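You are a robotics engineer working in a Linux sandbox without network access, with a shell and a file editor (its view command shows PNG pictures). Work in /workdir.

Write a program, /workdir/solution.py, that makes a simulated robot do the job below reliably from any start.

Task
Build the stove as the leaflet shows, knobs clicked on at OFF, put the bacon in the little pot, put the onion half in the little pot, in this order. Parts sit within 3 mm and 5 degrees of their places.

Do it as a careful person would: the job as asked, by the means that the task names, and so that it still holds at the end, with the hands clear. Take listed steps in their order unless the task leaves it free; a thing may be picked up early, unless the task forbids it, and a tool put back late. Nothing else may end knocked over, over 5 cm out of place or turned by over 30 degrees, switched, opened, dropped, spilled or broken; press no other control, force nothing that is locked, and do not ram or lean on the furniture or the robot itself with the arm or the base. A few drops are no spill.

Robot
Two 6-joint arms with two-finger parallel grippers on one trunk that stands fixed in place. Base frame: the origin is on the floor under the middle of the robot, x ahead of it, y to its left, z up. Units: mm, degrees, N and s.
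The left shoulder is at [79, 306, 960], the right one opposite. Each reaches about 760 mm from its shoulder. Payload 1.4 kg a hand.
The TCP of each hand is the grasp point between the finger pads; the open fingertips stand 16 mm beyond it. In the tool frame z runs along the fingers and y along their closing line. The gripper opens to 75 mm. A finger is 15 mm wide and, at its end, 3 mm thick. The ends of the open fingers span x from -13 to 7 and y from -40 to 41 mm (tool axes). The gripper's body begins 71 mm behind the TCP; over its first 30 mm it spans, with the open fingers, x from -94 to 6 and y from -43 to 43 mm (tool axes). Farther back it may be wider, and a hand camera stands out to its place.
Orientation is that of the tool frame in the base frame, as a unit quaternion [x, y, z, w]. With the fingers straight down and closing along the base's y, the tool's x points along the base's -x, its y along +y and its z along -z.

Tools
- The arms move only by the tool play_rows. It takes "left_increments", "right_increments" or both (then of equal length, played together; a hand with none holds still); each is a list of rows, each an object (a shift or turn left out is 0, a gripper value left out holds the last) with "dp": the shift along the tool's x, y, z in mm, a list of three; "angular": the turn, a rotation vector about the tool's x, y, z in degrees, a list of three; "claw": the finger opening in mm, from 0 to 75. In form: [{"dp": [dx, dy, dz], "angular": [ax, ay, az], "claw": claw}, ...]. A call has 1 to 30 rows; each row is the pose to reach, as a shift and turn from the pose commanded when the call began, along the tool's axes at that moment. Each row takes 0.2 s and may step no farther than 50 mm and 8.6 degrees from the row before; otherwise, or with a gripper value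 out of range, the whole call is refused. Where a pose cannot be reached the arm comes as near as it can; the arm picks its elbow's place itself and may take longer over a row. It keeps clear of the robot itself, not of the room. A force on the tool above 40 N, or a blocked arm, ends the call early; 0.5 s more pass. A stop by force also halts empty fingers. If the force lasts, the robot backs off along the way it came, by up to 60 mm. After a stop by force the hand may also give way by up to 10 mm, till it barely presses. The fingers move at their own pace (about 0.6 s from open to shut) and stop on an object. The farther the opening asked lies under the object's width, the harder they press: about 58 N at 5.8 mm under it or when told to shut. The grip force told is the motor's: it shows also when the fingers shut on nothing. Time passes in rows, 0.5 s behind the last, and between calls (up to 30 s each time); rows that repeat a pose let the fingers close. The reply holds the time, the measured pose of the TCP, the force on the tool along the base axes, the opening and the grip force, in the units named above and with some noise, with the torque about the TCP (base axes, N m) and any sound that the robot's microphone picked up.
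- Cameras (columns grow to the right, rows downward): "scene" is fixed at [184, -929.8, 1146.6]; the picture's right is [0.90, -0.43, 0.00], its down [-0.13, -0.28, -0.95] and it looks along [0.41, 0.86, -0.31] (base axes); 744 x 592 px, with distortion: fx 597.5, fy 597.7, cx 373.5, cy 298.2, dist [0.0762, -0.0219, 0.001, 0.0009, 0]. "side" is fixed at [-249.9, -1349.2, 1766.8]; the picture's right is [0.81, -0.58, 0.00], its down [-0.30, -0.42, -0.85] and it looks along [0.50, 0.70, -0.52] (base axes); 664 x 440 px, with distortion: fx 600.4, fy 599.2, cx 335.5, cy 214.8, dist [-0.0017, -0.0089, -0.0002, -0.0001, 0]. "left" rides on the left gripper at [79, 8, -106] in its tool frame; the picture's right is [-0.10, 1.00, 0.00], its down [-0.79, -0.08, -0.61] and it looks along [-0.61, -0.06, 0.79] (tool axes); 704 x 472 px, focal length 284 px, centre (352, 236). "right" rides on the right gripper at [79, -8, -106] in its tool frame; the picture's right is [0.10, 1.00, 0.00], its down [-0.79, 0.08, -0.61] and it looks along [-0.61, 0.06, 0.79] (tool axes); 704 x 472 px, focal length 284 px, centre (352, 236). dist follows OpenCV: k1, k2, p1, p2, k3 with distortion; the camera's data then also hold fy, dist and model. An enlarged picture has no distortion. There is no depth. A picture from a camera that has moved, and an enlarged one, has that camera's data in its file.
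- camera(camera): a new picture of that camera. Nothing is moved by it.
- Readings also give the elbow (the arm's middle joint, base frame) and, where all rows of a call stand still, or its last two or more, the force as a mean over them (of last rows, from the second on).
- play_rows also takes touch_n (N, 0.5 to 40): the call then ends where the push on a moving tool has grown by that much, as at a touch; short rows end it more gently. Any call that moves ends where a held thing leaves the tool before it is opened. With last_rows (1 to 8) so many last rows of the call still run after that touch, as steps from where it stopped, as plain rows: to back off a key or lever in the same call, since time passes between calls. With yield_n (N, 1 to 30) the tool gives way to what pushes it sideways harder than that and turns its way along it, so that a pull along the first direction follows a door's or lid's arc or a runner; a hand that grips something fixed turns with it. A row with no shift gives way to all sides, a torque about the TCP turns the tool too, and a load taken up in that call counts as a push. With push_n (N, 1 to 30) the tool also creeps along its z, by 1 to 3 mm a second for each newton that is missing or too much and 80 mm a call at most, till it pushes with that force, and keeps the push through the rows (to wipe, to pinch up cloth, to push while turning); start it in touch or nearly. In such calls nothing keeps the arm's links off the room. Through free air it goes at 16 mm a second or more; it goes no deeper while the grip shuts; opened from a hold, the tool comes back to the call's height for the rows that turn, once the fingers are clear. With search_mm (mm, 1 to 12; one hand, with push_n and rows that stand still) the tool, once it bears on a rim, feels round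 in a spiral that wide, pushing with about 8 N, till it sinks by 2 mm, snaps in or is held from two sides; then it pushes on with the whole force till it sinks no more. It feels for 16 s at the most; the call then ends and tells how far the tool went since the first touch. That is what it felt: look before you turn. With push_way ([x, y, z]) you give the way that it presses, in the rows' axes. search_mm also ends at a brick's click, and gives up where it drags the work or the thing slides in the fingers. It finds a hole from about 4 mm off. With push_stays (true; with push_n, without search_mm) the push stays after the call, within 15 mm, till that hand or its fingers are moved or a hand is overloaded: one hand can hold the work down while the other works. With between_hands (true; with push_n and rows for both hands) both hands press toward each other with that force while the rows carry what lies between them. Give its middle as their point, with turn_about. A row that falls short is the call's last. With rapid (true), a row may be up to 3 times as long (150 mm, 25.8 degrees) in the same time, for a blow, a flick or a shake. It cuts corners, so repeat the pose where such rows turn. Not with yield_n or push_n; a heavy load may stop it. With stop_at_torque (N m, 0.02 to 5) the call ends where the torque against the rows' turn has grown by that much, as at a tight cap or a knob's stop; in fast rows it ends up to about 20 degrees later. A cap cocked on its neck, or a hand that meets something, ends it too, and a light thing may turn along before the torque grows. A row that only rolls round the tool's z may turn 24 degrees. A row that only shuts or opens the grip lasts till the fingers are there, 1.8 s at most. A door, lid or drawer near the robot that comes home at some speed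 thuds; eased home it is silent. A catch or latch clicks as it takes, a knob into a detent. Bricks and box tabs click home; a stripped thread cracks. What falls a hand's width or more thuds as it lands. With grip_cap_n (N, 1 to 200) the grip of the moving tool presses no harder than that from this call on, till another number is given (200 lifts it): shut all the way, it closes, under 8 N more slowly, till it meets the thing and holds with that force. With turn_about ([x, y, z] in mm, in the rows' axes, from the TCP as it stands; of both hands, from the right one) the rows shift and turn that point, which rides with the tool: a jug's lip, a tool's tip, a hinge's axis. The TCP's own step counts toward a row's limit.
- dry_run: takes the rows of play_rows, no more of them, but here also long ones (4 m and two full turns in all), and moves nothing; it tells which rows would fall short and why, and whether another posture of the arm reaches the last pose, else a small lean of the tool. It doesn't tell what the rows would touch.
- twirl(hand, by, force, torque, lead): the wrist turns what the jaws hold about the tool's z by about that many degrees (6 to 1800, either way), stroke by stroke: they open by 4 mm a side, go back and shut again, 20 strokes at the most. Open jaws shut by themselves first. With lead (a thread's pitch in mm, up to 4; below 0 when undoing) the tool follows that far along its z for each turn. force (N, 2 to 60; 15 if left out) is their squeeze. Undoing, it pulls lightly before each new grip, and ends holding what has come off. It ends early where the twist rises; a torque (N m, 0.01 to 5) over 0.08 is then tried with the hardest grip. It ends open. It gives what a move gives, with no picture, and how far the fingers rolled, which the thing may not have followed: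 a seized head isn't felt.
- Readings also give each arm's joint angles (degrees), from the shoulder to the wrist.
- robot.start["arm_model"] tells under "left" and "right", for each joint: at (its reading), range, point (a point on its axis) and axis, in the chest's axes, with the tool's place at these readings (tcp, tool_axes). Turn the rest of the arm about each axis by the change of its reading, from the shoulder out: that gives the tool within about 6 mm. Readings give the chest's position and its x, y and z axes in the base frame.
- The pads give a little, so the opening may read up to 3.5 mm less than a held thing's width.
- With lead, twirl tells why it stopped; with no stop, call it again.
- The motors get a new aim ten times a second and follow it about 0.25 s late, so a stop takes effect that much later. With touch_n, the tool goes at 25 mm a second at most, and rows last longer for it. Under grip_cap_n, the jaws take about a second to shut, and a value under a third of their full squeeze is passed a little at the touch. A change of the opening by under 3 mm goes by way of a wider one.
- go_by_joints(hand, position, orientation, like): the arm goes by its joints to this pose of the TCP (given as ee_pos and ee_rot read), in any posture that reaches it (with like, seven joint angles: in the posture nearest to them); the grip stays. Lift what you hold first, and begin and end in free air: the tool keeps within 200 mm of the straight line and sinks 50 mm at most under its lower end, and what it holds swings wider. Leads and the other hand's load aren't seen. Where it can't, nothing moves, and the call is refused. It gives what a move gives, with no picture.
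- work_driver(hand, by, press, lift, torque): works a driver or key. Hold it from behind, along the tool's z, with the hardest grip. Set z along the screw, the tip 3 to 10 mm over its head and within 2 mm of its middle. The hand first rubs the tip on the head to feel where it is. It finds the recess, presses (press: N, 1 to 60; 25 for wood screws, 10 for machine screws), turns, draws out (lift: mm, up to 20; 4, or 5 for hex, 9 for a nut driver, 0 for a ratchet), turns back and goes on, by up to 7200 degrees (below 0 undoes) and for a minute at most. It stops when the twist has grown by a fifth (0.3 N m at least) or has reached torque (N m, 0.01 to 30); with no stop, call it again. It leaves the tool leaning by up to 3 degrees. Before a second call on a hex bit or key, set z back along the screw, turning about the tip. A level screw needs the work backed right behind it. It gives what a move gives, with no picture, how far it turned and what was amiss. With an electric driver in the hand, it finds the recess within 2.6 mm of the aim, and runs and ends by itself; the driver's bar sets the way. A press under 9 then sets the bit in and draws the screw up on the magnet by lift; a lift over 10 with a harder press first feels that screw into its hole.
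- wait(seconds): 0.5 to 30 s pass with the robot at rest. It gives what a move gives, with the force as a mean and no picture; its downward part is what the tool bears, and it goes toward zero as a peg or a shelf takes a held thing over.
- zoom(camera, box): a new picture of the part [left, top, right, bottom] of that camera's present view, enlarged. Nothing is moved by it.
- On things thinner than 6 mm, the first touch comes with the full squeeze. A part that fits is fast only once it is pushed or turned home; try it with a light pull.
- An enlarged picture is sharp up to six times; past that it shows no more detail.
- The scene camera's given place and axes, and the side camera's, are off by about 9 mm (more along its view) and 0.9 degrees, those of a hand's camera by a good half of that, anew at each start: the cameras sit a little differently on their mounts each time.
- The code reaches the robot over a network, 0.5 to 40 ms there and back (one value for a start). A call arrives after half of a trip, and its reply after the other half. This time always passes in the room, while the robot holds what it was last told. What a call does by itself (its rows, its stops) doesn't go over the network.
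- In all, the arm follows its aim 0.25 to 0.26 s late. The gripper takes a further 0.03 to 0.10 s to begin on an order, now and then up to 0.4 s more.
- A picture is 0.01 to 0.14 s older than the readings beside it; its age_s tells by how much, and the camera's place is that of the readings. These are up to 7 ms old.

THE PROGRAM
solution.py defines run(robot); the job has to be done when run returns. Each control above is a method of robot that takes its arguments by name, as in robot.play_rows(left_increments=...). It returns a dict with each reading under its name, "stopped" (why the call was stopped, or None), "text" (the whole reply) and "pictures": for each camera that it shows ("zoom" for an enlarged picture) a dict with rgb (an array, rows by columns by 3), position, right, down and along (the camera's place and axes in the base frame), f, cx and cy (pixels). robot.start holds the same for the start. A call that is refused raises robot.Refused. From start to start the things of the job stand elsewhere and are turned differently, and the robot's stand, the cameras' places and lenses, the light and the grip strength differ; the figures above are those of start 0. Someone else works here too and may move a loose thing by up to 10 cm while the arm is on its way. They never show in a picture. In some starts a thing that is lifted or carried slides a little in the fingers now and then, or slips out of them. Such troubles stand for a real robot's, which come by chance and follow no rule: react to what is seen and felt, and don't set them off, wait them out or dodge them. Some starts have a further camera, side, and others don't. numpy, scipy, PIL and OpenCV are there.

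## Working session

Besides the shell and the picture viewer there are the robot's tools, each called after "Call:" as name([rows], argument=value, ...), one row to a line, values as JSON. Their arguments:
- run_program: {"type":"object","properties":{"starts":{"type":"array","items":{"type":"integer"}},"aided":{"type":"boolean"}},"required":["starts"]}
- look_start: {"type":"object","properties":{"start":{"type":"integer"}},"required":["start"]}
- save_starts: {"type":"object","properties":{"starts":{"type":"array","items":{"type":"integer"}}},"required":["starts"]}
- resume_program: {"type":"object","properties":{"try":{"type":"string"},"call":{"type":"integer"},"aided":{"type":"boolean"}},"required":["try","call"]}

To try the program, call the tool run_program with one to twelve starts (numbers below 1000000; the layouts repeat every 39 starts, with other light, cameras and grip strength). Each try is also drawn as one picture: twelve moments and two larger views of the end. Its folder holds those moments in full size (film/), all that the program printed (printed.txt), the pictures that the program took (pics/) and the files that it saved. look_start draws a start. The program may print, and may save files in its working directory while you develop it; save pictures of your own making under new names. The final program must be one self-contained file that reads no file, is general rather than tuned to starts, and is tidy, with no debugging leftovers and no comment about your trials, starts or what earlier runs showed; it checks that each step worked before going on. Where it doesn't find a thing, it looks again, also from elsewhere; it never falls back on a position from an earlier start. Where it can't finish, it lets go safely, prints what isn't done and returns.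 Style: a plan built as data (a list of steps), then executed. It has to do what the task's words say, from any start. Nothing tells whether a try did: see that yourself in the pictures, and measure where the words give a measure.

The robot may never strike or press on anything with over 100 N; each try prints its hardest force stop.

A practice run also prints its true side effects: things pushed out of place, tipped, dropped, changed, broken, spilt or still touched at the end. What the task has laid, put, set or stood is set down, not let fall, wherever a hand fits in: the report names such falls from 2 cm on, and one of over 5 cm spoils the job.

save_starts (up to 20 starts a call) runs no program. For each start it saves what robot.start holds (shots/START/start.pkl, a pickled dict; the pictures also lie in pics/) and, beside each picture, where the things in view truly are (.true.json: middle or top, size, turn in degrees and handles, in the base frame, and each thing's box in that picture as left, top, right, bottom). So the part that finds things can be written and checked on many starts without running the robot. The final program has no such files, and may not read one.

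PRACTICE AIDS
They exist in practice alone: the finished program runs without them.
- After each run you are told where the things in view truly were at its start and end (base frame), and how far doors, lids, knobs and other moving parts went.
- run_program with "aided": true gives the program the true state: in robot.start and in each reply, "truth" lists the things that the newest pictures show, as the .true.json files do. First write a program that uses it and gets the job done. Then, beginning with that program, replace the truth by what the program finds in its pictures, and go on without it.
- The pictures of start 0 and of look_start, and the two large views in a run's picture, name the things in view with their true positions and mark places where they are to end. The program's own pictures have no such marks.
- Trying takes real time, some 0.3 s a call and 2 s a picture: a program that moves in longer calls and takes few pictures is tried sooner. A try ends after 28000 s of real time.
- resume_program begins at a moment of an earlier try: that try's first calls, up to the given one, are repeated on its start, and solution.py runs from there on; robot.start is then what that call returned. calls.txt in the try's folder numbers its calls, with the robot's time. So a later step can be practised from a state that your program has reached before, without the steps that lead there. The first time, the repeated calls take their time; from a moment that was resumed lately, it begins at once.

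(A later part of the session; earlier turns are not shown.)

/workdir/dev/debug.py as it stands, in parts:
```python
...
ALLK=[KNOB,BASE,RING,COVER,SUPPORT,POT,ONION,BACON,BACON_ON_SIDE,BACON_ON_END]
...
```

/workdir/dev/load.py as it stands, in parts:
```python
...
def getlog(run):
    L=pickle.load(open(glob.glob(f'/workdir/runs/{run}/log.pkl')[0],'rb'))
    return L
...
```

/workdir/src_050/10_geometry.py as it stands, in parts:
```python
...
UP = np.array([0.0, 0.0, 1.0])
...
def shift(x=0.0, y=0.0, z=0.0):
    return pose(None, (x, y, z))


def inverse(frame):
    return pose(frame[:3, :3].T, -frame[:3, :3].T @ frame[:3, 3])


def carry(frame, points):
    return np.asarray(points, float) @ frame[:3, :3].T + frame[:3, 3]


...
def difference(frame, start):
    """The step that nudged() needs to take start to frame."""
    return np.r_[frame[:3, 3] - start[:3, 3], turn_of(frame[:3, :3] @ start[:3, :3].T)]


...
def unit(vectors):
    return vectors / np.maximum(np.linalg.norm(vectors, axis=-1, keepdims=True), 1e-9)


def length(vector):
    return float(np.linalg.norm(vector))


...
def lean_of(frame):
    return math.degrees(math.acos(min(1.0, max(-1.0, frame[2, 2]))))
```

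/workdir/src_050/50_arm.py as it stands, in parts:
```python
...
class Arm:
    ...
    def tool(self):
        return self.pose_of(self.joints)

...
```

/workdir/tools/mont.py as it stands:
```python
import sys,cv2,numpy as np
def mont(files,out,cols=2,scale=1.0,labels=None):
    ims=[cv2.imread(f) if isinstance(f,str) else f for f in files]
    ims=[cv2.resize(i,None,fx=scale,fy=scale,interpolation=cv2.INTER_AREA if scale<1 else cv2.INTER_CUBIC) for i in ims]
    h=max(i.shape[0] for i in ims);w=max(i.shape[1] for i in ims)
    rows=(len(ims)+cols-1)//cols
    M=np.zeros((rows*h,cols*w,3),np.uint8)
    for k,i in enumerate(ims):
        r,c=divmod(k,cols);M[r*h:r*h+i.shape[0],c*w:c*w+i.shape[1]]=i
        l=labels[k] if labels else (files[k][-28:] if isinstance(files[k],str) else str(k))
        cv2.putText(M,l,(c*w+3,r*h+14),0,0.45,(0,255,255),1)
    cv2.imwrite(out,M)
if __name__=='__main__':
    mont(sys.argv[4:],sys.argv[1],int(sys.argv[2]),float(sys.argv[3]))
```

```bash
cd /workdir; cat src/60_seeing.py; sed -n 1,60p src/55_scene.py; sed -n 74,140p src/55_scene.py
```

```text
# ---------------------------------------------------------------- finding things in pictures

GOOD_FIT, POOR_FIT, NO_FIT = 0.45, 0.36, 0.29
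SLID = 1.25


def best_fit(fits):
    return max(fits, key=lambda fit: fit.score, default=Fit(HOME, 0.0, 0, None))


def fit_stove_about(view, frame, turns, reach=60, bodies=((STOVE, HOME),), others=()):
    """The best fit of the stove within reach (mm) of a pose, turned by about one of the angles."""
    starts = slide(view, bodies, [frame @ pose(rot_z(yaw)) for yaw in turns], reach, others, grain=3, keep=3)
    fits = [refine([view], bodies, start, spread(15, 4), others, reach=8) for _, start in starts]
    return best_fit(fit for fit in fits if fit.count > 100)


def find_stove(view):
    """The best fit of the stove anywhere within reach."""
    places = floor_grid((250, -500), (800, 700), 16)
    origins = np.dstack([places, np.full(places.shape[:2], WORKTOP + STOVE_HEIGHT)])
    turns = [yaw + half for yaw in range(-12, 13, 6) for half in (0, 180)]
    yaws = range(0, 180, 12)
    likely = likely_places(colour_match([view], STOVE_COLOURS, origins, yaws), origins, yaws, 3)
    return best_fit(fit_stove_about(view, frame, turns) for _, frame in likely)


def fit_stove(scene, view):
    """The stove, with the parts that are fast on it, near where it is expected in the view."""
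    arm, doubt = view.arm, np.sqrt(np.diag(scene.calibration.doubt(view)))
    fast = [thing for thing in scene.built if thing.kind.name not in (POT.name, *FOOD)]
    bodies = [(STOVE, HOME)] + [(thing.kind.shape, thing.frame) for thing in fast]
    others = scene.bodies(arm.held, *fast) + ([(arm.held.kind.shape, arm.tool @ arm.grip)] if arm.held else [])
    if doubt[:3].max() > 80:
        return fit_stove_about(view, scene.stove, range(-32, 33, 4), 130, bodies, others)
    if doubt[:3].max() > 8:
        return fit_stove_about(view, scene.stove, range(-8, 9, 4), 60, bodies, others)
    prior = spread(3 * doubt[:3] + 1, 3 * doubt[3:] + 0.4)
    starts = slide(view, bodies, [scene.stove], 4 * doubt[:3].max() + 6, others, grain=2, keep=2)
    fits = [refine([view], bodies, scene.stove, prior, others, 6 if doubt[:3].max() > 3 else 3, start)
            for _, start in starts]
    return best_fit(fit for fit in fits if fit.count > 40)


def fit_near(view, kind, expected, prior, others, tries, reach):
    """The fit of a part that should be at expected; where that is poor, the tries are slid over the view."""
    bodies = [(kind.shape, HOME)]
    fit = refine([view], bodies, expected, prior, others, reach=2.5)
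    if fit.score > GOOD_FIT + 0.15:
        return fit
    return best_fit([fit] + [refine([view], bodies, start, 4 * prior, others, reach=2)
                             for _, start in slide(view, bodies, tries, reach, others, keep=4)])


def fit_in_hand(view, kind, tool, grip):
    """The fit of a held part: about as it was gripped, unless it has clearly turned or slid between the pads."""
    def refined(start, mm, degrees):
        rates = np.kron(np.eye(2), tool[:3, :3]) @ lever(np.eye(3), grip[:3, 3])
        prior = rates @ spread((mm, 0.7, mm), (2.5, degrees, 2.5)) @ rates.T
        return refine([view], bodies, tool @ grip, prior, reach=2.5, start=start)

    def worth(fit):
        return (fit.score - 0.25) * fit.count * (abs((inverse(tool) @ fit.frame @ inverse(grip))[1, 3]) < 3.5)

    bodies = [(kind.shape, HOME)]
    kept = refined(None, 0.6, 2)
    turns = itertools.product((0, -4, 4), sorted(range(-24, 25, 4), key=abs), (0, -4, 4))
    tries = [tool @ pose(turn(angles)) @ grip for angles in turns] if kept.score < GOOD_FIT + 0.2 else [tool @ grip]
    starts = [None] + [start for reach in (3, 14) for _, start in slide(view, bodies, tries, reach, keep=5)]
    slid = max((refined(start, 5, 10) for start in starts), key=worth)
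    debug_note("   kept/slid", kept.score, kept.count, slid.score, slid.count, worth(slid) / max(worth(kept), 1))  #DBG
    return slid if worth(slid) > SLID * worth(kept) and slid.score > GOOD_FIT + 0.05 else kept


def fit_handles(views, fit, others, known=None):
    """The pot's fit turned to where its handles show clearly; else turned as known before, or with a poor score."""
    bodies, fixed = [(POT.shape, HOME)], spread(0.3, (0.2, 0.2, 4))
    fits = [refine(views, bodies, fit.frame @ pose(rot_z(yaw)), fixed, others, reach=2) for yaw in range(0, 180, 6)]
    worths, yaws = np.array([((turned.score - 0.3) * turned.count, yaw_of(turned.frame)) for turned in fits]).T
    best = np.argmax(worths)
    if worths[best] > worths[np.abs(wrap(yaws - yaws[best], 180)) > 10].max() + 8:
        return refine(views, bodies, fits[best].frame, spread(1.5, (0.5, 0.5, 2)), others, reach=1.5)
    if known is not None and length((fit.frame - known)[:2, 3]) < 8:
        return fit._replace(frame=fit.frame @ pose(rot_z(yaw_of(known) - yaw_of(fit.frame))))
    return fit._replace(score=min(fit.score, POOR_FIT))


def find_board(scene, views, side):
    """The best fit of a board on that side of the stove."""
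    middle, yaws = scene.stove[:2, 3] + [0, side * 390], range(-8, 9, 2)
    places = floor_grid(middle - 200, middle + 200, 4)
    origins = np.dstack([places, np.full(places.shape[:2], scene.table)])
    prior, others = spread((15, 15, 0.5), (0.1, 0.1, 3)), [(STOVE, scene.stove)]
    return best_fit(refine(views, [(BOARD, HOME)], frame, prior, others, reach=8)
                    for _, frame in likely_places(outline_match(views, BOARD_OUTLINE, origins, yaws), origins, yaws, 8))


def fit_part(scene, views, kind, frames, reach, others, keep=4):
    """The best fit of a part that rests as one of the frames does, within reach (mm) of there."""
    view, bodies, fits = views[0], [(kind.shape, HOME)], []
    eye = view.frame[:3, 3]
    for _, start in slide(view, bodies, frames, reach, others, grain=1.5, keep=keep):
        height = min(frames, key=lambda frame: np.abs(frame - start)[:3, :3].sum())[2, 3]
        place = eye + (start[:3, 3] - eye) * (height - eye[2]) / (start[2, 3] - eye[2])
        for rest in scene.rests(kind, place, yaw_of(start)):
            if abs(lean_of(rest) - lean_of(start)) < 16:
                place = eye + (start[:3, 3] - eye) * (rest[2, 3] - eye[2]) / (start[2, 3] - eye[2])
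                lean, slack = (6.0, 3.0) if lean_of(rest) > 1 else (0.6, 1.0)
                prior = spread((6, 6, slack), (lean, lean, 12 if kind.period else lean))
                fit = refine(views, bodies, pose(rest[:3, :3], place), prior, others, reach=2.5)
                fits.append(fit._replace(score=fit.score - 0.002 * lean))
    return best_fit(fits)


def fit_any_turn(scene, views, kind, place, reach, others):
    """The best fit of a part near a place, however it is turned."""
    yaws = range(0, kind.period, 15 if kind.radius < 40 else 8) or [0]
    frames = [rest for yaw in yaws for rest in scene.rests(kind, place, yaw)]
    fit = fit_part(scene, views, kind, frames, reach, others, keep=4 if kind.period else 2)
    if kind.period and kind is not POT and fit.score > 0.2:
        frames = [fit.frame @ pose(rot_z(yaw)) for yaw in yaws]
        fit = best_fit([fit, fit_part(scene, views, kind, frames, 2, others)])
    return fit


def fit_askew(view, kind, fit, others):
    """The fit as it is if it is good; else the best one near it, however the part leans."""
    if fit.score > GOOD_FIT + 0.12 or not fit.count:
        return fit
    lean, bodies = math.degrees(math.atan(0.85 * BOARD_HEIGHT / kind.radius)), [(kind.shape, HOME)]
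    leans = [turn(rot_z(way)[0] * lean * share) for way in range(0, 360, 30) for share in (0.5, 1.1)]
    yaws = yaw_of(fit.frame) + np.array([0, -7, 7] if kind.period else [0])
    frames = [fit.frame] + [pose(leant @ rot_z(yaw), fit.frame[:3, 3]) for leant in leans for yaw in yaws]
    free = best_fit(refine([view], bodies, start, spread(4, 5), others)
                    for _, start in slide(view, bodies, frames, 10, others, keep=6))
    return best_fit([fit, free._replace(score=free.score - 0.04)])


def clearest_views(views, kind, place, others):
    """The few views that show most of a part at that place, the best first."""
    def worth(view):
        return len(view.contour([(kind.shape, pose(None, place))], others)) / length(view.frame[:3, 3] - place)

    ranked = sorted(((worth(view), view) for view in views), key=lambda pair: -pair[0])
    return [view for value, view in ranked[:3] if value > 0.4 * ranked[0][0]]


def identify(scene, views, kinds, place, closely=False, itself=None):
    """The best (score, part) near a place for a part that lies in one of these ways."""
    others = [(STOVE, scene.stove)] + [body for body in scene.bodies(itself) if length(body[1][:3, 3] - place) < 220]
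    clear, found = clearest_views(views, kinds[0], place, others), [(0.0, Thing(kinds[0], shift(*place)))]
    for kind in kinds if clear else ():
        fit = fit_any_turn(scene, clear, kind, place, 25 if closely else 14, others)
        fit = fit_askew(clear[0], kind, fit, others) if closely else fit
        fit = fit_handles(clear, fit, others) if kind is POT and fit.score > 0.3 else fit
        found.append((fit.score, Thing(kind, fit.frame)))
    return max(found, key=lambda pair: pair[0])


def find_parts(scene, views, kinds):
    """What may be parts of these kinds, where no known thing is, as (colour match, score, part)."""
    low, high = scene.extent()
    origins = scene.grounded(floor_grid((max(low[0] - 110, 180), low[1] - 230), high + [0, 170], 5))
    found = []
    for match, frame in likely_places(colour_match(views, kinds[0].colours, origins, [0]), origins, [0], 16):
        if len(found) < scene.lacking(kinds[0].name) + 3 and match > 0.1 and not scene.taken(kinds[0], frame):
            found.append((match, *identify(scene, views, kinds, frame[:3, 3])))
            debug_note("candidate", found[-1][2].kind.name, frame[:3, 3], match, found[-1][1], found[-1][2].frame[:3, 3], lean_of(found[-1][2].frame), yaw_of(found[-1][2].frame))  #DBG
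    return found


# ---------------------------------------------------------------- what stands where

ROBOT_BLOCKS = [Block(shift(39), 866, (125, 434), 10)] + [
    Block(pose(None, shoulder(side)), 100, radius=70) for side in SIDES.values()]
WORKTOP = 740.0
FAR = (3000.0, 3000.0)


class Thing:
    """A part: loose, with its pose in the base frame, or built in, with its pose on the stove.

    For each time that it did not sit right, misses holds the pose of the hand that let it go and how far it was off.
    """

    def __init__(self, kind, frame):
        self.kind, self.frame, self.let_go_by, self.misses = kind, frame, HOME, []


def beside(block, points):
    """How far points lie outside a block's outline, and how high above its top."""
    local = carry(inverse(block.frame), points)
    outside = np.abs(local[..., :2]) - block.half
    distance = np.linalg.norm(np.maximum(outside, 0), axis=-1) + np.minimum(outside.max(-1), 0) - block.radius
    return np.abs(distance) - block.wall if block.wall else distance, local[..., 2] - block.top


def placed(blocks, frame):
    return [block._replace(frame=frame @ block.frame) for block in blocks]


def gaps(blocks, tools, points, enough=30.0):
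    """The gap between each block and points (with their padding) that ride with each of the tool poses."""
    world = points[:, :3] @ tools[:, :3, :3].transpose(0, 2, 1) + tools[:, None, :3, 3]
    result = np.full((len(blocks), len(tools)), enough)
    x, y, z = world.transpose(2, 0, 1).astype(np.float32)
    margin = (points[:, 3] + enough).astype(np.float32)
    for row, block in zip(result, blocks):
        (a, b, c), (cx, cy, cz) = block.frame[:3, 2].tolist(), block.frame[:3, 3].tolist()
        size = math.hypot(*block.half) + block.radius + block.wall + margin + 40 * math.hypot(a, b)
        near = ((np.abs(x - cx) < size) & (np.abs(y - cy) < size)
                & (a * x + b * y + c * z < a * cx + b * cy + c * cz + block.top + margin))
        which, point = np.nonzero(near)
        np.minimum.at(row, which, np.maximum(*beside(block, world[which, point])) - points[point, 3])
    return result


class Scene:
    """All that the robot knows of the table."""

    def __init__(self, calibration):
        self.calibration, self.boards, self.loose, self.built = calibration, [], [], []

    @property
    def stove(self):
        return self.calibration.stove

    @property
    def table(self):
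        return self.stove[2, 3] - STOVE_HEIGHT


    def lacking(self, name=None):
        """How many parts, or how many of that name, are not known."""
        known = [kind.name for kind, _ in self.things()]
        return sum(number - known.count(kinds[0].name) for kinds, number in PARTS if name in (None, kinds[0].name))

    def taken(self, kind, frame):
        """Whether a known part is in the way of one that would lie there."""
        return any(length((place - frame)[:2, 3]) < 0.82 * (other.radius + kind.radius)
                   for other, place in self.things()
                   if other.name == kind.name or place[2, 3] + other.height > frame[2, 3] + 4)

    def bodies(self, *without):
        return [(kind.shape, frame) for kind, frame in self.things(*without)]

    def extent(self):
        """Two corners of the part of the table that the stove and the boards take up."""
        corners = np.vstack([carry(self.stove, rectangle(*STOVE_HALF, 0))]
                            + [carry(board, rectangle(*BOARD_HALF, 0)) for board in self.boards])
        return corners.min(0)[:2], corners.max(0)[:2]

    def blocks(self, without=None):
        """All obstacles. The hand stays in front of the leaflet and the clutter, and near the boards."""
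        low, high = self.extent()
        blocks = ROBOT_BLOCKS + placed(STOVE_BLOCKS, self.stove) + [
            Block(HOME, self.table, FAR),
            Block(pose(rot_y(-63), (high[0] + 25, 0, self.table)), 0, FAR),
            Block(pose(rot_x(90), (0, high[1] + 170, 0)), 0, FAR),
            Block(pose(rot_x(-90), (0, low[1] - 300, 0)), 0, FAR)]
        for board in self.boards:
            blocks += placed(BOARD_BLOCKS, board)
        for kind, frame in self.things(without):
            blocks += placed(kind.blocks, frame)
        return blocks

    def ledges(self):
        """The level faces over the table on which a part may lie: the boards, the stove and what is built on it."""
        built = [Block(self.stove @ thing.frame, POT_FLOOR if thing.kind is POT else thing.kind.height,
                       radius=thing.kind.radius) for thing in self.built if thing.kind.name not in FOOD]
        return [BOARD_BLOCKS[0]._replace(frame=at) for at in self.boards] + placed(STOVE_BLOCKS, self.stove) + built

    def grounded(self, places):
        """Points on the surface at these places (x, y)."""
        points = np.concatenate([places, np.full_like(places[..., :1], self.table)], -1)
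        for ledge in self.ledges():
            points[..., 2] = np.where(beside(ledge, points)[0] < 0, ledge.frame[2, 3] + ledge.top, points[..., 2])
        return points

    def rests(self, kind, place, yaw):
        """The poses in which a part may lie about there: flat, or leaning on a board's edge."""
        round_about = self.grounded(place[:2] + np.vstack([circle(11, 0), 0 * UP])[:, :2])
        frames = [pose(rot_z(yaw), (*place[:2], level)) for level in np.unique(round_about[:, 2])]
        for ledge in self.ledges()[:len(self.boards)]:
            distance, *steps = beside(ledge, np.r_[place[:2], 0] + np.eye(4, 3, -1)[:3])[0]
            outward = unit(np.r_[np.array(steps) - distance, 0])
            profile = kind.shape.edges[:, :3] @ np.c_[outward @ rot_z(yaw), UP]
            extent = -profile[profile[:, 1] < BOARD_HEIGHT - 1, 0].min()
            for lean in range(3, 40) if -8 < distance < extent + 3 else ():
                away, height = (profile @ rot_z(lean)[:2, :2]).T
                if (height[away < -np.clip(distance, 2, extent - 3)] - height.min() > BOARD_HEIGHT - 0.3).all():
                    rotation = turn(np.cross(UP, outward) * lean) @ rot_z(yaw)
                    frames.append(pose(rotation, (*place[:2], self.table - height.min())))
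                    break
        return frames

    def free_spots(self, thing):
        """Flat places between and on the boards where a part can be set down for a while."""
```

```bash
cd /workdir; export OMP_NUM_THREADS=1 OPENBLAS_NUM_THREADS=1; cat > dev/t_hand2.py <<'E'
"""first in-hand fit of each carry: fitted shift against the true one (by the next check at the same posture)"""
exec(open('/workdir/dev/load.py').read())
TN={'knob':'stove knob','alloy base':'alloy ring base','brass ring':'brass flame ring','black cover':'black flame cover','pan support':'pan support','little pot':'little pot','bacon':'bacon','onion half':'onion half'}
R=[]
for d in sorted(sum((glob.glob(f'/workdir/runs/{p}/log.pkl') for p in sys.argv[1:] if p[0]=='0'),[])):
    run=d.split('/')[-2]; L=getlog(run); F=L['fits']
    def err(f,fr):
        k=ALLK[f['kind']]; T=L['looks'][f['i']]['truth'] or []; c=carry(fr,UP*k.height/2)
        P=[t for t in T if t['name']==TN[k.name] and 'centre' in t]
        if not P: return None
        p=min(P,key=lambda t:length(np.array(t['centre'])-c)); return c-p['centre'],p['tilt']
    for n,f in enumerate(F):
        if f['what']!='in hand' or F[n-1]['what']=='in hand': continue
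        k=ALLK[f['kind']]; nxt=next((g for g in F[n+1:] if g['what']!='in hand'),None)
        if nxt is None or nxt['what']!='check' or ALLK[nxt['kind']].name!=k.name: continue
        a,b=err(f,f['frame']),err(nxt,nxt['frame'])
        if a is None or b is None: continue
        l=L['looks'][f['i']]; tool=f['view']@inverse(l['mount']); c,c0=carry(f['frame'],UP*k.height/2),carry(f['expected'],UP*k.height/2)
        los=unit(c0-f['view'][:3,3]); side=tool[:3,1]; ax=np.array([los,np.cross(los,side)]); 
        ah=unit((tool[:3,2]-tool[:3,0])*[1,1,0])
        R.append(dict(run=run,i=f['i'],kind=k.name,tilt=180-lean_of(tool),shift=ax@(c-c0),err=ax@(a[0]-b[0]),ahead=ah@(c-c0),eahead=ah@(a[0]-b[0]),rot=difference(inverse(tool)@f['frame'],inverse(tool)@f['expected'])[4],sc=f['score'],lean=lean_of(f['frame']),tl=a[1]))
pickle.dump(R,open('/tmp/hand2.pkl','wb'))
print(len(R))
for r in R:
    if length(r['shift'])>2.5 and r['kind']!='little pot': print(r['run'],r['i'],r['kind'],'t%.0f'%r['tilt'],'shift(los,perp)',r['shift'].round(1),'err',r['err'].round(1),'rot %.0f sc %.2f lean %.0f/%d'%(r['rot'],r['sc'],r['lean'],r['tl']))
for name in TN:
    for lo,hi in ((0,30),(30,45),(45,70)):
        Q=[r['eahead'] for r in R if r['kind']==name and lo<=r['tilt']<hi and length(r['shift'])<=2.5]
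        if Q: print(name,lo,hi,len(Q),'ahead err %.1f sd %.1f'%(np.mean(Q),np.std(Q)))
E
python dev/t_hand2.py '035_*' '038_*' '039_*' '047_*' '048_*' '050_*'
```

```text
792
035_start79 35 black cover t49 shift(los,perp) [-6.4  1.3] err [-5.2 -0.6] rot 0 sc 0.80 lean 1/2
035_start79 64 bacon t49 shift(los,perp) [-2.7 -0.5] err [0.6 0.5] rot 4 sc 0.83 lean 2/2
035_start80 71 bacon t46 shift(los,perp) [ 1.5 -3.9] err [-0.2 -3.7] rot 15 sc 0.80 lean 15/0
035_start82 59 bacon t41 shift(los,perp) [ 2.4 -1.5] err [ 2.6 -1.7] rot 9 sc 0.80 lean 9/1
035_start84 51 pan support t22 shift(los,perp) [ 0.5 -3.5] err [-0.1 -0.1] rot 3 sc 0.76 lean 4/4
035_start85 45 pan support t15 shift(los,perp) [ 1.6 -2.5] err [-0.6  1.4] rot 3 sc 0.78 lean 3/4
035_start85 58 bacon t46 shift(los,perp) [ 4.5 -6.7] err [ 4.4 -2.9] rot 12 sc 0.73 lean 11/2
035_start88 43 pan support t8 shift(los,perp) [ 1.2 -3.8] err [ 0.6 -0.5] rot 4 sc 0.79 lean 4/4
038_start162 20 knob t16 shift(los,perp) [-0.1  3.9] err [-1.1  1.9] rot -1 sc 0.75 lean 1/1
038_start167 43 black cover t8 shift(los,perp) [ 3.  -3.4] err [0. 0.] rot 0 sc 0.73 lean 2/1
038_start170 36 black cover t28 shift(los,perp) [2.5 0.6] err [ 2.4 -2.5] rot -1 sc 0.71 lean 1/0
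038_start170 44 pan support t21 shift(los,perp) [ 0.9 -3.8] err [-1.8 -1.3] rot 3 sc 0.76 lean 4/4
038_start170 50 bacon t40 shift(los,perp) [7.3 0.3] err [-1.1  0. ] rot 11 sc 0.82 lean 12/0
038_start196 39 black cover t47 shift(los,perp) [ 1.  -3.4] err [-0.2 -0.2] rot -3 sc 0.86 lean 3/1
038_start196 49 pan support t21 shift(los,perp) [ 0.  -4.7] err [-1.1 -0.5] rot 4 sc 0.76 lean 5/5
038_start196 56 bacon t49 shift(los,perp) [ 2.9 -2. ] err [ 3.7 -2.8] rot 11 sc 0.81 lean 9/2
038_start197 18 knob t0 shift(los,perp) [3.5 2.1] err [-3.9  2. ] rot 1 sc 0.64 lean 1/1
038_start199 54 bacon t41 shift(los,perp) [ 5.3 -2.4] err [-22.9   0.2] rot 10 sc 0.79 lean 10/0
039_start158 54 black cover t8 shift(los,perp) [-2.9 -1.8] err [ 1.1 -1.6] rot -6 sc 0.71 lean 6/8
039_start158 62 pan support t16 shift(los,perp) [-0.7 -3. ] err [ 1.1 -0.2] rot -1 sc 0.73 lean 0/0
039_start162 38 brass ring t44 shift(los,perp) [-1.1 -2.3] err [ 2.  -5.8] rot 8 sc 0.53 lean 8/1
039_start162 49 black cover t49 shift(los,perp) [-2.7  1.7] err [-4.9 -3.9] rot -2 sc 0.75 lean 1/1
039_start195 33 brass ring t44 shift(los,perp) [-6.4  0.2] err [-10.8  -2.9] rot -0 sc 0.59 lean 2/0
039_start195 48 brass ring t53 shift(los,perp) [-0.1  3.2] err [-1.8  1. ] rot -1 sc 0.55 lean 6/11
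039_start195 59 black cover t53 shift(los,perp) [ 6.3 -1. ] err [ 5.9 -2.3] rot 1 sc 0.80 lean 2/0
039_start195 78 bacon t60 shift(los,perp) [ 0.8 -3.6] err [-9.8  1.1] rot -2 sc 0.64 lean 19/21
039_start196 75 bacon t49 shift(los,perp) [ 2.9 -2.5] err [ 4.1 -2.7] rot 11 sc 0.81 lean 9/2
039_start197 66 pan support t8 shift(los,perp) [4.6 1.3] err [2.4 1.5] rot -5 sc 0.74 lean 4/4
039_start197 69 pan support t16 shift(los,perp) [ 0.1 -3.2] err [ 0.1 -1. ] rot -0 sc 0.70 lean 1/0
047_start339 51 bacon t42 shift(los,perp) [10.5 -1.6] err [13.4 -2.3] rot 10 sc 0.78 lean 8/1
047_start341 23 knob t33 shift(los,perp) [ 3.8 -0.2] err [0.4 0.5] rot 0 sc 0.73 lean 0/0
047_start341 29 alloy base t50 shift(los,perp) [-1.3  3. ] err [-3.1 -3.3] rot 0 sc 0.54 lean 1/0
047_start355 48 pan support t37 shift(los,perp) [-1.7 -2.5] err [-3.4 -1.6] rot 2 sc 0.68 lean 3/3
047_start356 52 bacon t33 shift(los,perp) [12.1  0.2] err [-2.9  7. ] rot -7 sc 0.61 lean 7/90
047_start392 57 pan support t8 shift(los,perp) [ 2.3 -1. ] err [2.8 1.8] rot -3 sc 0.73 lean 3/3
047_start392 60 pan support t16 shift(los,perp) [-0.8 -2.4] err [ 0.4 -0.6] rot -0 sc 0.72 lean 1/0
048_start431 17 knob t0 shift(los,perp) [1.3 2.2] err [-5.1  3. ] rot 1 sc 0.62 lean 1/1
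048_start431 56 pan support t16 shift(los,perp) [-1.3 -2.3] err [0.9 0.2] rot -0 sc 0.69 lean 1/1
048_start434 54 bacon t33 shift(los,perp) [ 2.7 -2.2] err [-15.    6.1] rot 0 sc 0.52 lean 1/90
048_start447 56 bacon t37 shift(los,perp) [4.6 2. ] err [2.3 0.3] rot -0 sc 0.77 lean 0/0
048_start456 52 bacon t42 shift(los,perp) [ 7.1 -2.2] err [ 6.3 -2.7] rot 11 sc 0.83 lean 9/2
048_start458 29 alloy base t50 shift(los,perp) [0.2 2.7] err [-1.  -2.3] rot 0 sc 0.68 lean 1/0
048_start458 58 bacon t57 shift(los,perp) [ 4.1 -0.3] err [-26.8   6.7] rot 1 sc 0.73 lean 16/16
050_start468 55 black cover t53 shift(los,perp) [ 6.4 -1.2] err [ 5.3 -1.1] rot 2 sc 0.70 lean 2/0
050_start468 59 black cover t53 shift(los,perp) [-6.7 -0.7] err [-8.6 -0.7] rot 7 sc 0.71 lean 8/8
050_start468 63 black cover t52 shift(los,perp) [ 6.3 -1.2] err [-0.9  1.8] rot 3 sc 0.70 lean 3/2
050_start468 72 black cover t53 shift(los,perp) [-3.7 -0.8] err [-6.3 -0.3] rot 10 sc 0.74 lean 10/10
050_start468 76 black cover t52 shift(los,perp) [ 5.8 -0.4] err [ 6.4 -2.3] rot 3 sc 0.69 lean 4/2
050_start468 80 black cover t52 shift(los,perp) [-6.4 -1. ] err [-7.6 -0.9] rot 8 sc 0.68 lean 9/8
050_start468 84 black cover t52 shift(los,perp) [ 6.4 -0.4] err [ 5.9 -2.4] rot 3 sc 0.72 lean 3/1
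050_start468 88 black cover t53 shift(los,perp) [-5.5 -0.4] err [-6.8 -0.4] rot 8 sc 0.71 lean 9/9
050_start468 92 black cover t53 shift(los,perp) [ 6.4 -2.1] err [ 6.2 -2.4] rot 3 sc 0.74 lean 4/2
050_start468 106 pan support t46 shift(los,perp) [-0.7 -3.4] err [ 1.1 -1.3] rot 3 sc 0.62 lean 4/4
050_start469 16 knob t29 shift(los,perp) [1.3 2.3] err [-2.6  0.4] rot -1 sc 0.66 lean 1/1
050_start474 30 brass ring t28 shift(los,perp) [ 0.6 -2.7] err [-2.3 -1.2] rot -1 sc 0.72 lean 1/1
050_start474 42 pan support t22 shift(los,perp) [ 0.4 -3.5] err [1.2 1.1] rot 3 sc 0.79 lean 3/4
050_start481 21 knob t22 shift(los,perp) [3.2 0.8] err [ 1. -0.] rot 0 sc 0.73 lean 0/0
050_start481 55 pan support t8 shift(los,perp) [ 0.4 -4.7] err [ 0.1 -0.5] rot 4 sc 0.77 lean 5/5
050_start481 69 bacon t1 shift(los,perp) [4.4 0.9] err [7.7 3.5] rot -0 sc 0.91 lean 0/1
050_start482 51 bacon t40 shift(los,perp) [26.   5.8] err [24.9  6.9] rot 12 sc 0.74 lean 13/1
050_start491 54 bacon t20 shift(los,perp) [2.4 0.7] err [1. 1.] rot -8 sc 0.86 lean 8/2
050_start491 57 onion half t47 shift(los,perp) [1.5 2.5] err [ 0.1 -1.7] rot 1 sc 0.69 lean 2/0
050_start494 25 alloy base t16 shift(los,perp) [ 1.1 -2.7] err [ 1.1 -0.3] rot 2 sc 0.67 lean 3/2
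050_start494 45 pan support t21 shift(los,perp) [-1.1 -2.6] err [-1. -1.] rot -0 sc 0.73 lean 1/1
050_start495 60 bacon t33 shift(los,perp) [5.1 0.4] err [ 7.9 -0.6] rot 1 sc 0.72 lean 1/0
050_start497 65 onion half t54 shift(los,perp) [ 0.7 -2.9] err [-19.3   9.3] rot 1 sc 0.66 lean 18/20
050_start504 27 alloy base t16 shift(los,perp) [ 0.8 -2.6] err [-1.3 -0.5] rot -0 sc 0.62 lean 0/0
knob 0 30 76 ahead err -0.4 sd 1.0
knob 30 45 28 ahead err -1.0 sd 1.0
knob 45 70 5 ahead err 0.3 sd 0.6
alloy base 0 30 73 ahead err -0.2 sd 1.1
alloy base 30 45 27 ahead err -0.3 sd 0.7
alloy base 45 70 10 ahead err -1.2 sd 1.2
brass ring 0 30 68 ahead err -1.0 sd 0.8
brass ring 30 45 37 ahead err -1.2 sd 1.8
brass ring 45 70 13 ahead err -0.9 sd 3.1
black cover 0 30 50 ahead err -0.5 sd 0.9
black cover 30 45 39 ahead err -1.1 sd 0.9
black cover 45 70 21 ahead err -0.5 sd 0.8
pan support 0 30 61 ahead err -0.0 sd 1.2
pan support 30 45 24 ahead err -1.5 sd 0.9
pan support 45 70 13 ahead err -1.1 sd 1.2
little pot 0 30 11 ahead err -0.2 sd 0.7
little pot 30 45 10 ahead err -0.9 sd 1.5
little pot 45 70 11 ahead err -1.2 sd 1.7
bacon 0 30 3 ahead err -1.0 sd 4.2
bacon 30 45 18 ahead err -1.4 sd 2.9
bacon 45 70 14 ahead err -2.2 sd 8.2
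onion half 0 30 17 ahead err 0.7 sd 0.5
onion half 30 45 23 ahead err -2.5 sd 13.8
onion half 45 70 12 ahead err -12.1 sd 27.6
```

```bash
cd /workdir; ls; wc -l src/*
```

```text
dev
final_036.py
final_042.py
pics
runs
shots
solution.py
src
src_032
src_034
src_035
src_038
src_039
src_042
src_047
src_048
src_050
start0
tools
view
    13 src/00_head.py
    99 src/10_geometry.py
   134 src/20_shapes_core.py
   172 src/25_things.py
   185 src/30_vision_core.py
    94 src/35_colours.py
    84 src/40_kinematics.py
    60 src/45_gripper.py
   336 src/50_arm.py
   152 src/55_scene.py
   171 src/60_seeing.py
   192 src/70_planning.py
   514 src/80_actions.py
    33 src/90_run.py
  2239 total
```

```bash
cd /workdir; cat src/60_seeing.py
```

```text
# ---------------------------------------------------------------- finding things in pictures

GOOD_FIT, POOR_FIT, NO_FIT = 0.45, 0.36, 0.29
SLID = 1.25


def best_fit(fits):
    return max(fits, key=lambda fit: fit.score, default=Fit(HOME, 0.0, 0, None))


def fit_stove_about(view, frame, turns, reach=60, bodies=((STOVE, HOME),), others=()):
    """The best fit of the stove within reach (mm) of a pose, turned by about one of the angles."""
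    starts = slide(view, bodies, [frame @ pose(rot_z(yaw)) for yaw in turns], reach, others, grain=3, keep=3)
    fits = [refine([view], bodies, start, spread(15, 4), others, reach=8) for _, start in starts]
    return best_fit(fit for fit in fits if fit.count > 100)


def find_stove(view):
    """The best fit of the stove anywhere within reach."""
    places = floor_grid((250, -500), (800, 700), 16)
    origins = np.dstack([places, np.full(places.shape[:2], WORKTOP + STOVE_HEIGHT)])
    turns = [yaw + half for yaw in range(-12, 13, 6) for half in (0, 180)]
    yaws = range(0, 180, 12)
    likely = likely_places(colour_match([view], STOVE_COLOURS, origins, yaws), origins, yaws, 3)
    return best_fit(fit_stove_about(view, frame, turns) for _, frame in likely)


def fit_stove(scene, view):
    """The stove, with the parts that are fast on it, near where it is expected in the view."""
    arm, doubt = view.arm, np.sqrt(np.diag(scene.calibration.doubt(view)))
    fast = [thing for thing in scene.built if thing.kind.name not in (POT.name, *FOOD)]
    bodies = [(STOVE, HOME)] + [(thing.kind.shape, thing.frame) for thing in fast]
    others = scene.bodies(arm.held, *fast) + ([(arm.held.kind.shape, arm.tool @ arm.grip)] if arm.held else [])
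    if doubt[:3].max() > 80:
        return fit_stove_about(view, scene.stove, range(-32, 33, 4), 130, bodies, others)
    if doubt[:3].max() > 8:
        return fit_stove_about(view, scene.stove, range(-8, 9, 4), 60, bodies, others)
    prior = spread(3 * doubt[:3] + 1, 3 * doubt[3:] + 0.4)
    starts = slide(view, bodies, [scene.stove], 4 * doubt[:3].max() + 6, others, grain=2, keep=2)
    fits = [refine([view], bodies, scene.stove, prior, others, 6 if doubt[:3].max() > 3 else 3, start)
            for _, start in starts]
    return best_fit(fit for fit in fits if fit.count > 40)


def fit_near(view, kind, expected, prior, others, tries, reach):
    """The fit of a part that should be at expected; where that is poor, the tries are slid over the view."""
    bodies = [(kind.shape, HOME)]
    fit = refine([view], bodies, expected, prior, others, reach=2.5)
    if fit.score > GOOD_FIT + 0.15:
        return fit
    return best_fit([fit] + [refine([view], bodies, start, 4 * prior, others, reach=2)
                             for _, start in slide(view, bodies, tries, reach, others, keep=4)])


def fit_in_hand(view, kind, tool, grip):
    """The fit of a held part: about as it was gripped, unless it has clearly turned or slid between the pads."""
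    def refined(start, mm, degrees):
        rates = np.kron(np.eye(2), tool[:3, :3]) @ lever(np.eye(3), grip[:3, 3])
        prior = rates @ spread((mm, 0.7, mm), (2.5, degrees, 2.5)) @ rates.T
        return refine([view], bodies, tool @ grip, prior, reach=2.5, start=start)

    def worth(fit):
        return (fit.score - 0.25) * fit.count * (abs((inverse(tool) @ fit.frame @ inverse(grip))[1, 3]) < 3.5)

    bodies = [(kind.shape, HOME)]
    kept = refined(None, 0.6, 2)
    turns = itertools.product((0, -4, 4), sorted(range(-24, 25, 4), key=abs), (0, -4, 4))
    tries = [tool @ pose(turn(angles)) @ grip for angles in turns] if kept.score < GOOD_FIT + 0.2 else [tool @ grip]
    starts = [None] + [start for reach in (3, 14) for _, start in slide(view, bodies, tries, reach, keep=5)]
    slid = max((refined(start, 5, 10) for start in starts), key=worth)
    debug_note("   kept/slid", kept.score, kept.count, slid.score, slid.count, worth(slid) / max(worth(kept), 1))  #DBG
    return slid if worth(slid) > SLID * worth(kept) and slid.score > GOOD_FIT + 0.05 else kept


def fit_handles(views, fit, others, known=None):
    """The pot's fit turned to where its handles show clearly; else turned as known before, or with a poor score."""
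    bodies, fixed = [(POT.shape, HOME)], spread(0.3, (0.2, 0.2, 4))
    fits = [refine(views, bodies, fit.frame @ pose(rot_z(yaw)), fixed, others, reach=2) for yaw in range(0, 180, 6)]
    worths, yaws = np.array([((turned.score - 0.3) * turned.count, yaw_of(turned.frame)) for turned in fits]).T
    best = np.argmax(worths)
    if worths[best] > worths[np.abs(wrap(yaws - yaws[best], 180)) > 10].max() + 8:
        return refine(views, bodies, fits[best].frame, spread(1.5, (0.5, 0.5, 2)), others, reach=1.5)
    if known is not None and length((fit.frame - known)[:2, 3]) < 8:
        return fit._replace(frame=fit.frame @ pose(rot_z(yaw_of(known) - yaw_of(fit.frame))))
    return fit._replace(score=min(fit.score, POOR_FIT))


def find_board(scene, views, side):
    """The best fit of a board on that side of the stove."""
    middle, yaws = scene.stove[:2, 3] + [0, side * 390], range(-8, 9, 2)
    places = floor_grid(middle - 200, middle + 200, 4)
    origins = np.dstack([places, np.full(places.shape[:2], scene.table)])
    prior, others = spread((15, 15, 0.5), (0.1, 0.1, 3)), [(STOVE, scene.stove)]
    return best_fit(refine(views, [(BOARD, HOME)], frame, prior, others, reach=8)
                    for _, frame in likely_places(outline_match(views, BOARD_OUTLINE, origins, yaws), origins, yaws, 8))


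def fit_part(scene, views, kind, frames, reach, others, keep=4):
    """The best fit of a part that rests as one of the frames does, within reach (mm) of there."""
    view, bodies, fits = views[0], [(kind.shape, HOME)], []
    eye = view.frame[:3, 3]
    for _, start in slide(view, bodies, frames, reach, others, grain=1.5, keep=keep):
        height = min(frames, key=lambda frame: np.abs(frame - start)[:3, :3].sum())[2, 3]
        place = eye + (start[:3, 3] - eye) * (height - eye[2]) / (start[2, 3] - eye[2])
        for rest in scene.rests(kind, place, yaw_of(start)):
            if abs(lean_of(rest) - lean_of(start)) < 16:
                place = eye + (start[:3, 3] - eye) * (rest[2, 3] - eye[2]) / (start[2, 3] - eye[2])
                lean, slack = (6.0, 3.0) if lean_of(rest) > 1 else (0.6, 1.0)
                prior = spread((6, 6, slack), (lean, lean, 12 if kind.period else lean))
                fit = refine(views, bodies, pose(rest[:3, :3], place), prior, others, reach=2.5)
                fits.append(fit._replace(score=fit.score - 0.002 * lean))
    return best_fit(fits)


def fit_any_turn(scene, views, kind, place, reach, others):
    """The best fit of a part near a place, however it is turned."""
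    yaws = range(0, kind.period, 15 if kind.radius < 40 else 8) or [0]
    frames = [rest for yaw in yaws for rest in scene.rests(kind, place, yaw)]
    fit = fit_part(scene, views, kind, frames, reach, others, keep=4 if kind.period else 2)
    if kind.period and kind is not POT and fit.score > 0.2:
        frames = [fit.frame @ pose(rot_z(yaw)) for yaw in yaws]
        fit = best_fit([fit, fit_part(scene, views, kind, frames, 2, others)])
    return fit


def fit_askew(view, kind, fit, others):
    """The fit as it is if it is good; else the best one near it, however the part leans."""
    if fit.score > GOOD_FIT + 0.12 or not fit.count:
        return fit
    lean, bodies = math.degrees(math.atan(0.85 * BOARD_HEIGHT / kind.radius)), [(kind.shape, HOME)]
    leans = [turn(rot_z(way)[0] * lean * share) for way in range(0, 360, 30) for share in (0.5, 1.1)]
    yaws = yaw_of(fit.frame) + np.array([0, -7, 7] if kind.period else [0])
    frames = [fit.frame] + [pose(leant @ rot_z(yaw), fit.frame[:3, 3]) for leant in leans for yaw in yaws]
    free = best_fit(refine([view], bodies, start, spread(4, 5), others)
                    for _, start in slide(view, bodies, frames, 10, others, keep=6))
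    return best_fit([fit, free._replace(score=free.score - 0.04)])


def clearest_views(views, kind, place, others):
    """The few views that show most of a part at that place, the best first."""
    def worth(view):
        return len(view.contour([(kind.shape, pose(None, place))], others)) / length(view.frame[:3, 3] - place)

    ranked = sorted(((worth(view), view) for view in views), key=lambda pair: -pair[0])
    return [view for value, view in ranked[:3] if value > 0.4 * ranked[0][0]]


def identify(scene, views, kinds, place, closely=False, itself=None):
    """The best (score, part) near a place for a part that lies in one of these ways."""
    others = [(STOVE, scene.stove)] + [body for body in scene.bodies(itself) if length(body[1][:3, 3] - place) < 220]
    clear, found = clearest_views(views, kinds[0], place, others), [(0.0, Thing(kinds[0], shift(*place)))]
    for kind in kinds if clear else ():
        fit = fit_any_turn(scene, clear, kind, place, 25 if closely else 14, others)
        fit = fit_askew(clear[0], kind, fit, others) if closely else fit
        fit = fit_handles(clear, fit, others) if kind is POT and fit.score > 0.3 else fit
        found.append((fit.score, Thing(kind, fit.frame)))
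    return max(found, key=lambda pair: pair[0])


def find_parts(scene, views, kinds):
    """What may be parts of these kinds, where no known thing is, as (colour match, score, part)."""
    low, high = scene.extent()
    origins = scene.grounded(floor_grid((max(low[0] - 110, 180), low[1] - 230), high + [0, 170], 5))
    found = []
    for match, frame in likely_places(colour_match(views, kinds[0].colours, origins, [0]), origins, [0], 16):
        if len(found) < scene.lacking(kinds[0].name) + 3 and match > 0.1 and not scene.taken(kinds[0], frame):
            found.append((match, *identify(scene, views, kinds, frame[:3, 3])))
            debug_note("candidate", found[-1][2].kind.name, frame[:3, 3], match, found[-1][1], found[-1][2].frame[:3, 3], lean_of(found[-1][2].frame), yaw_of(found[-1][2].frame))  #DBG
    return found
```

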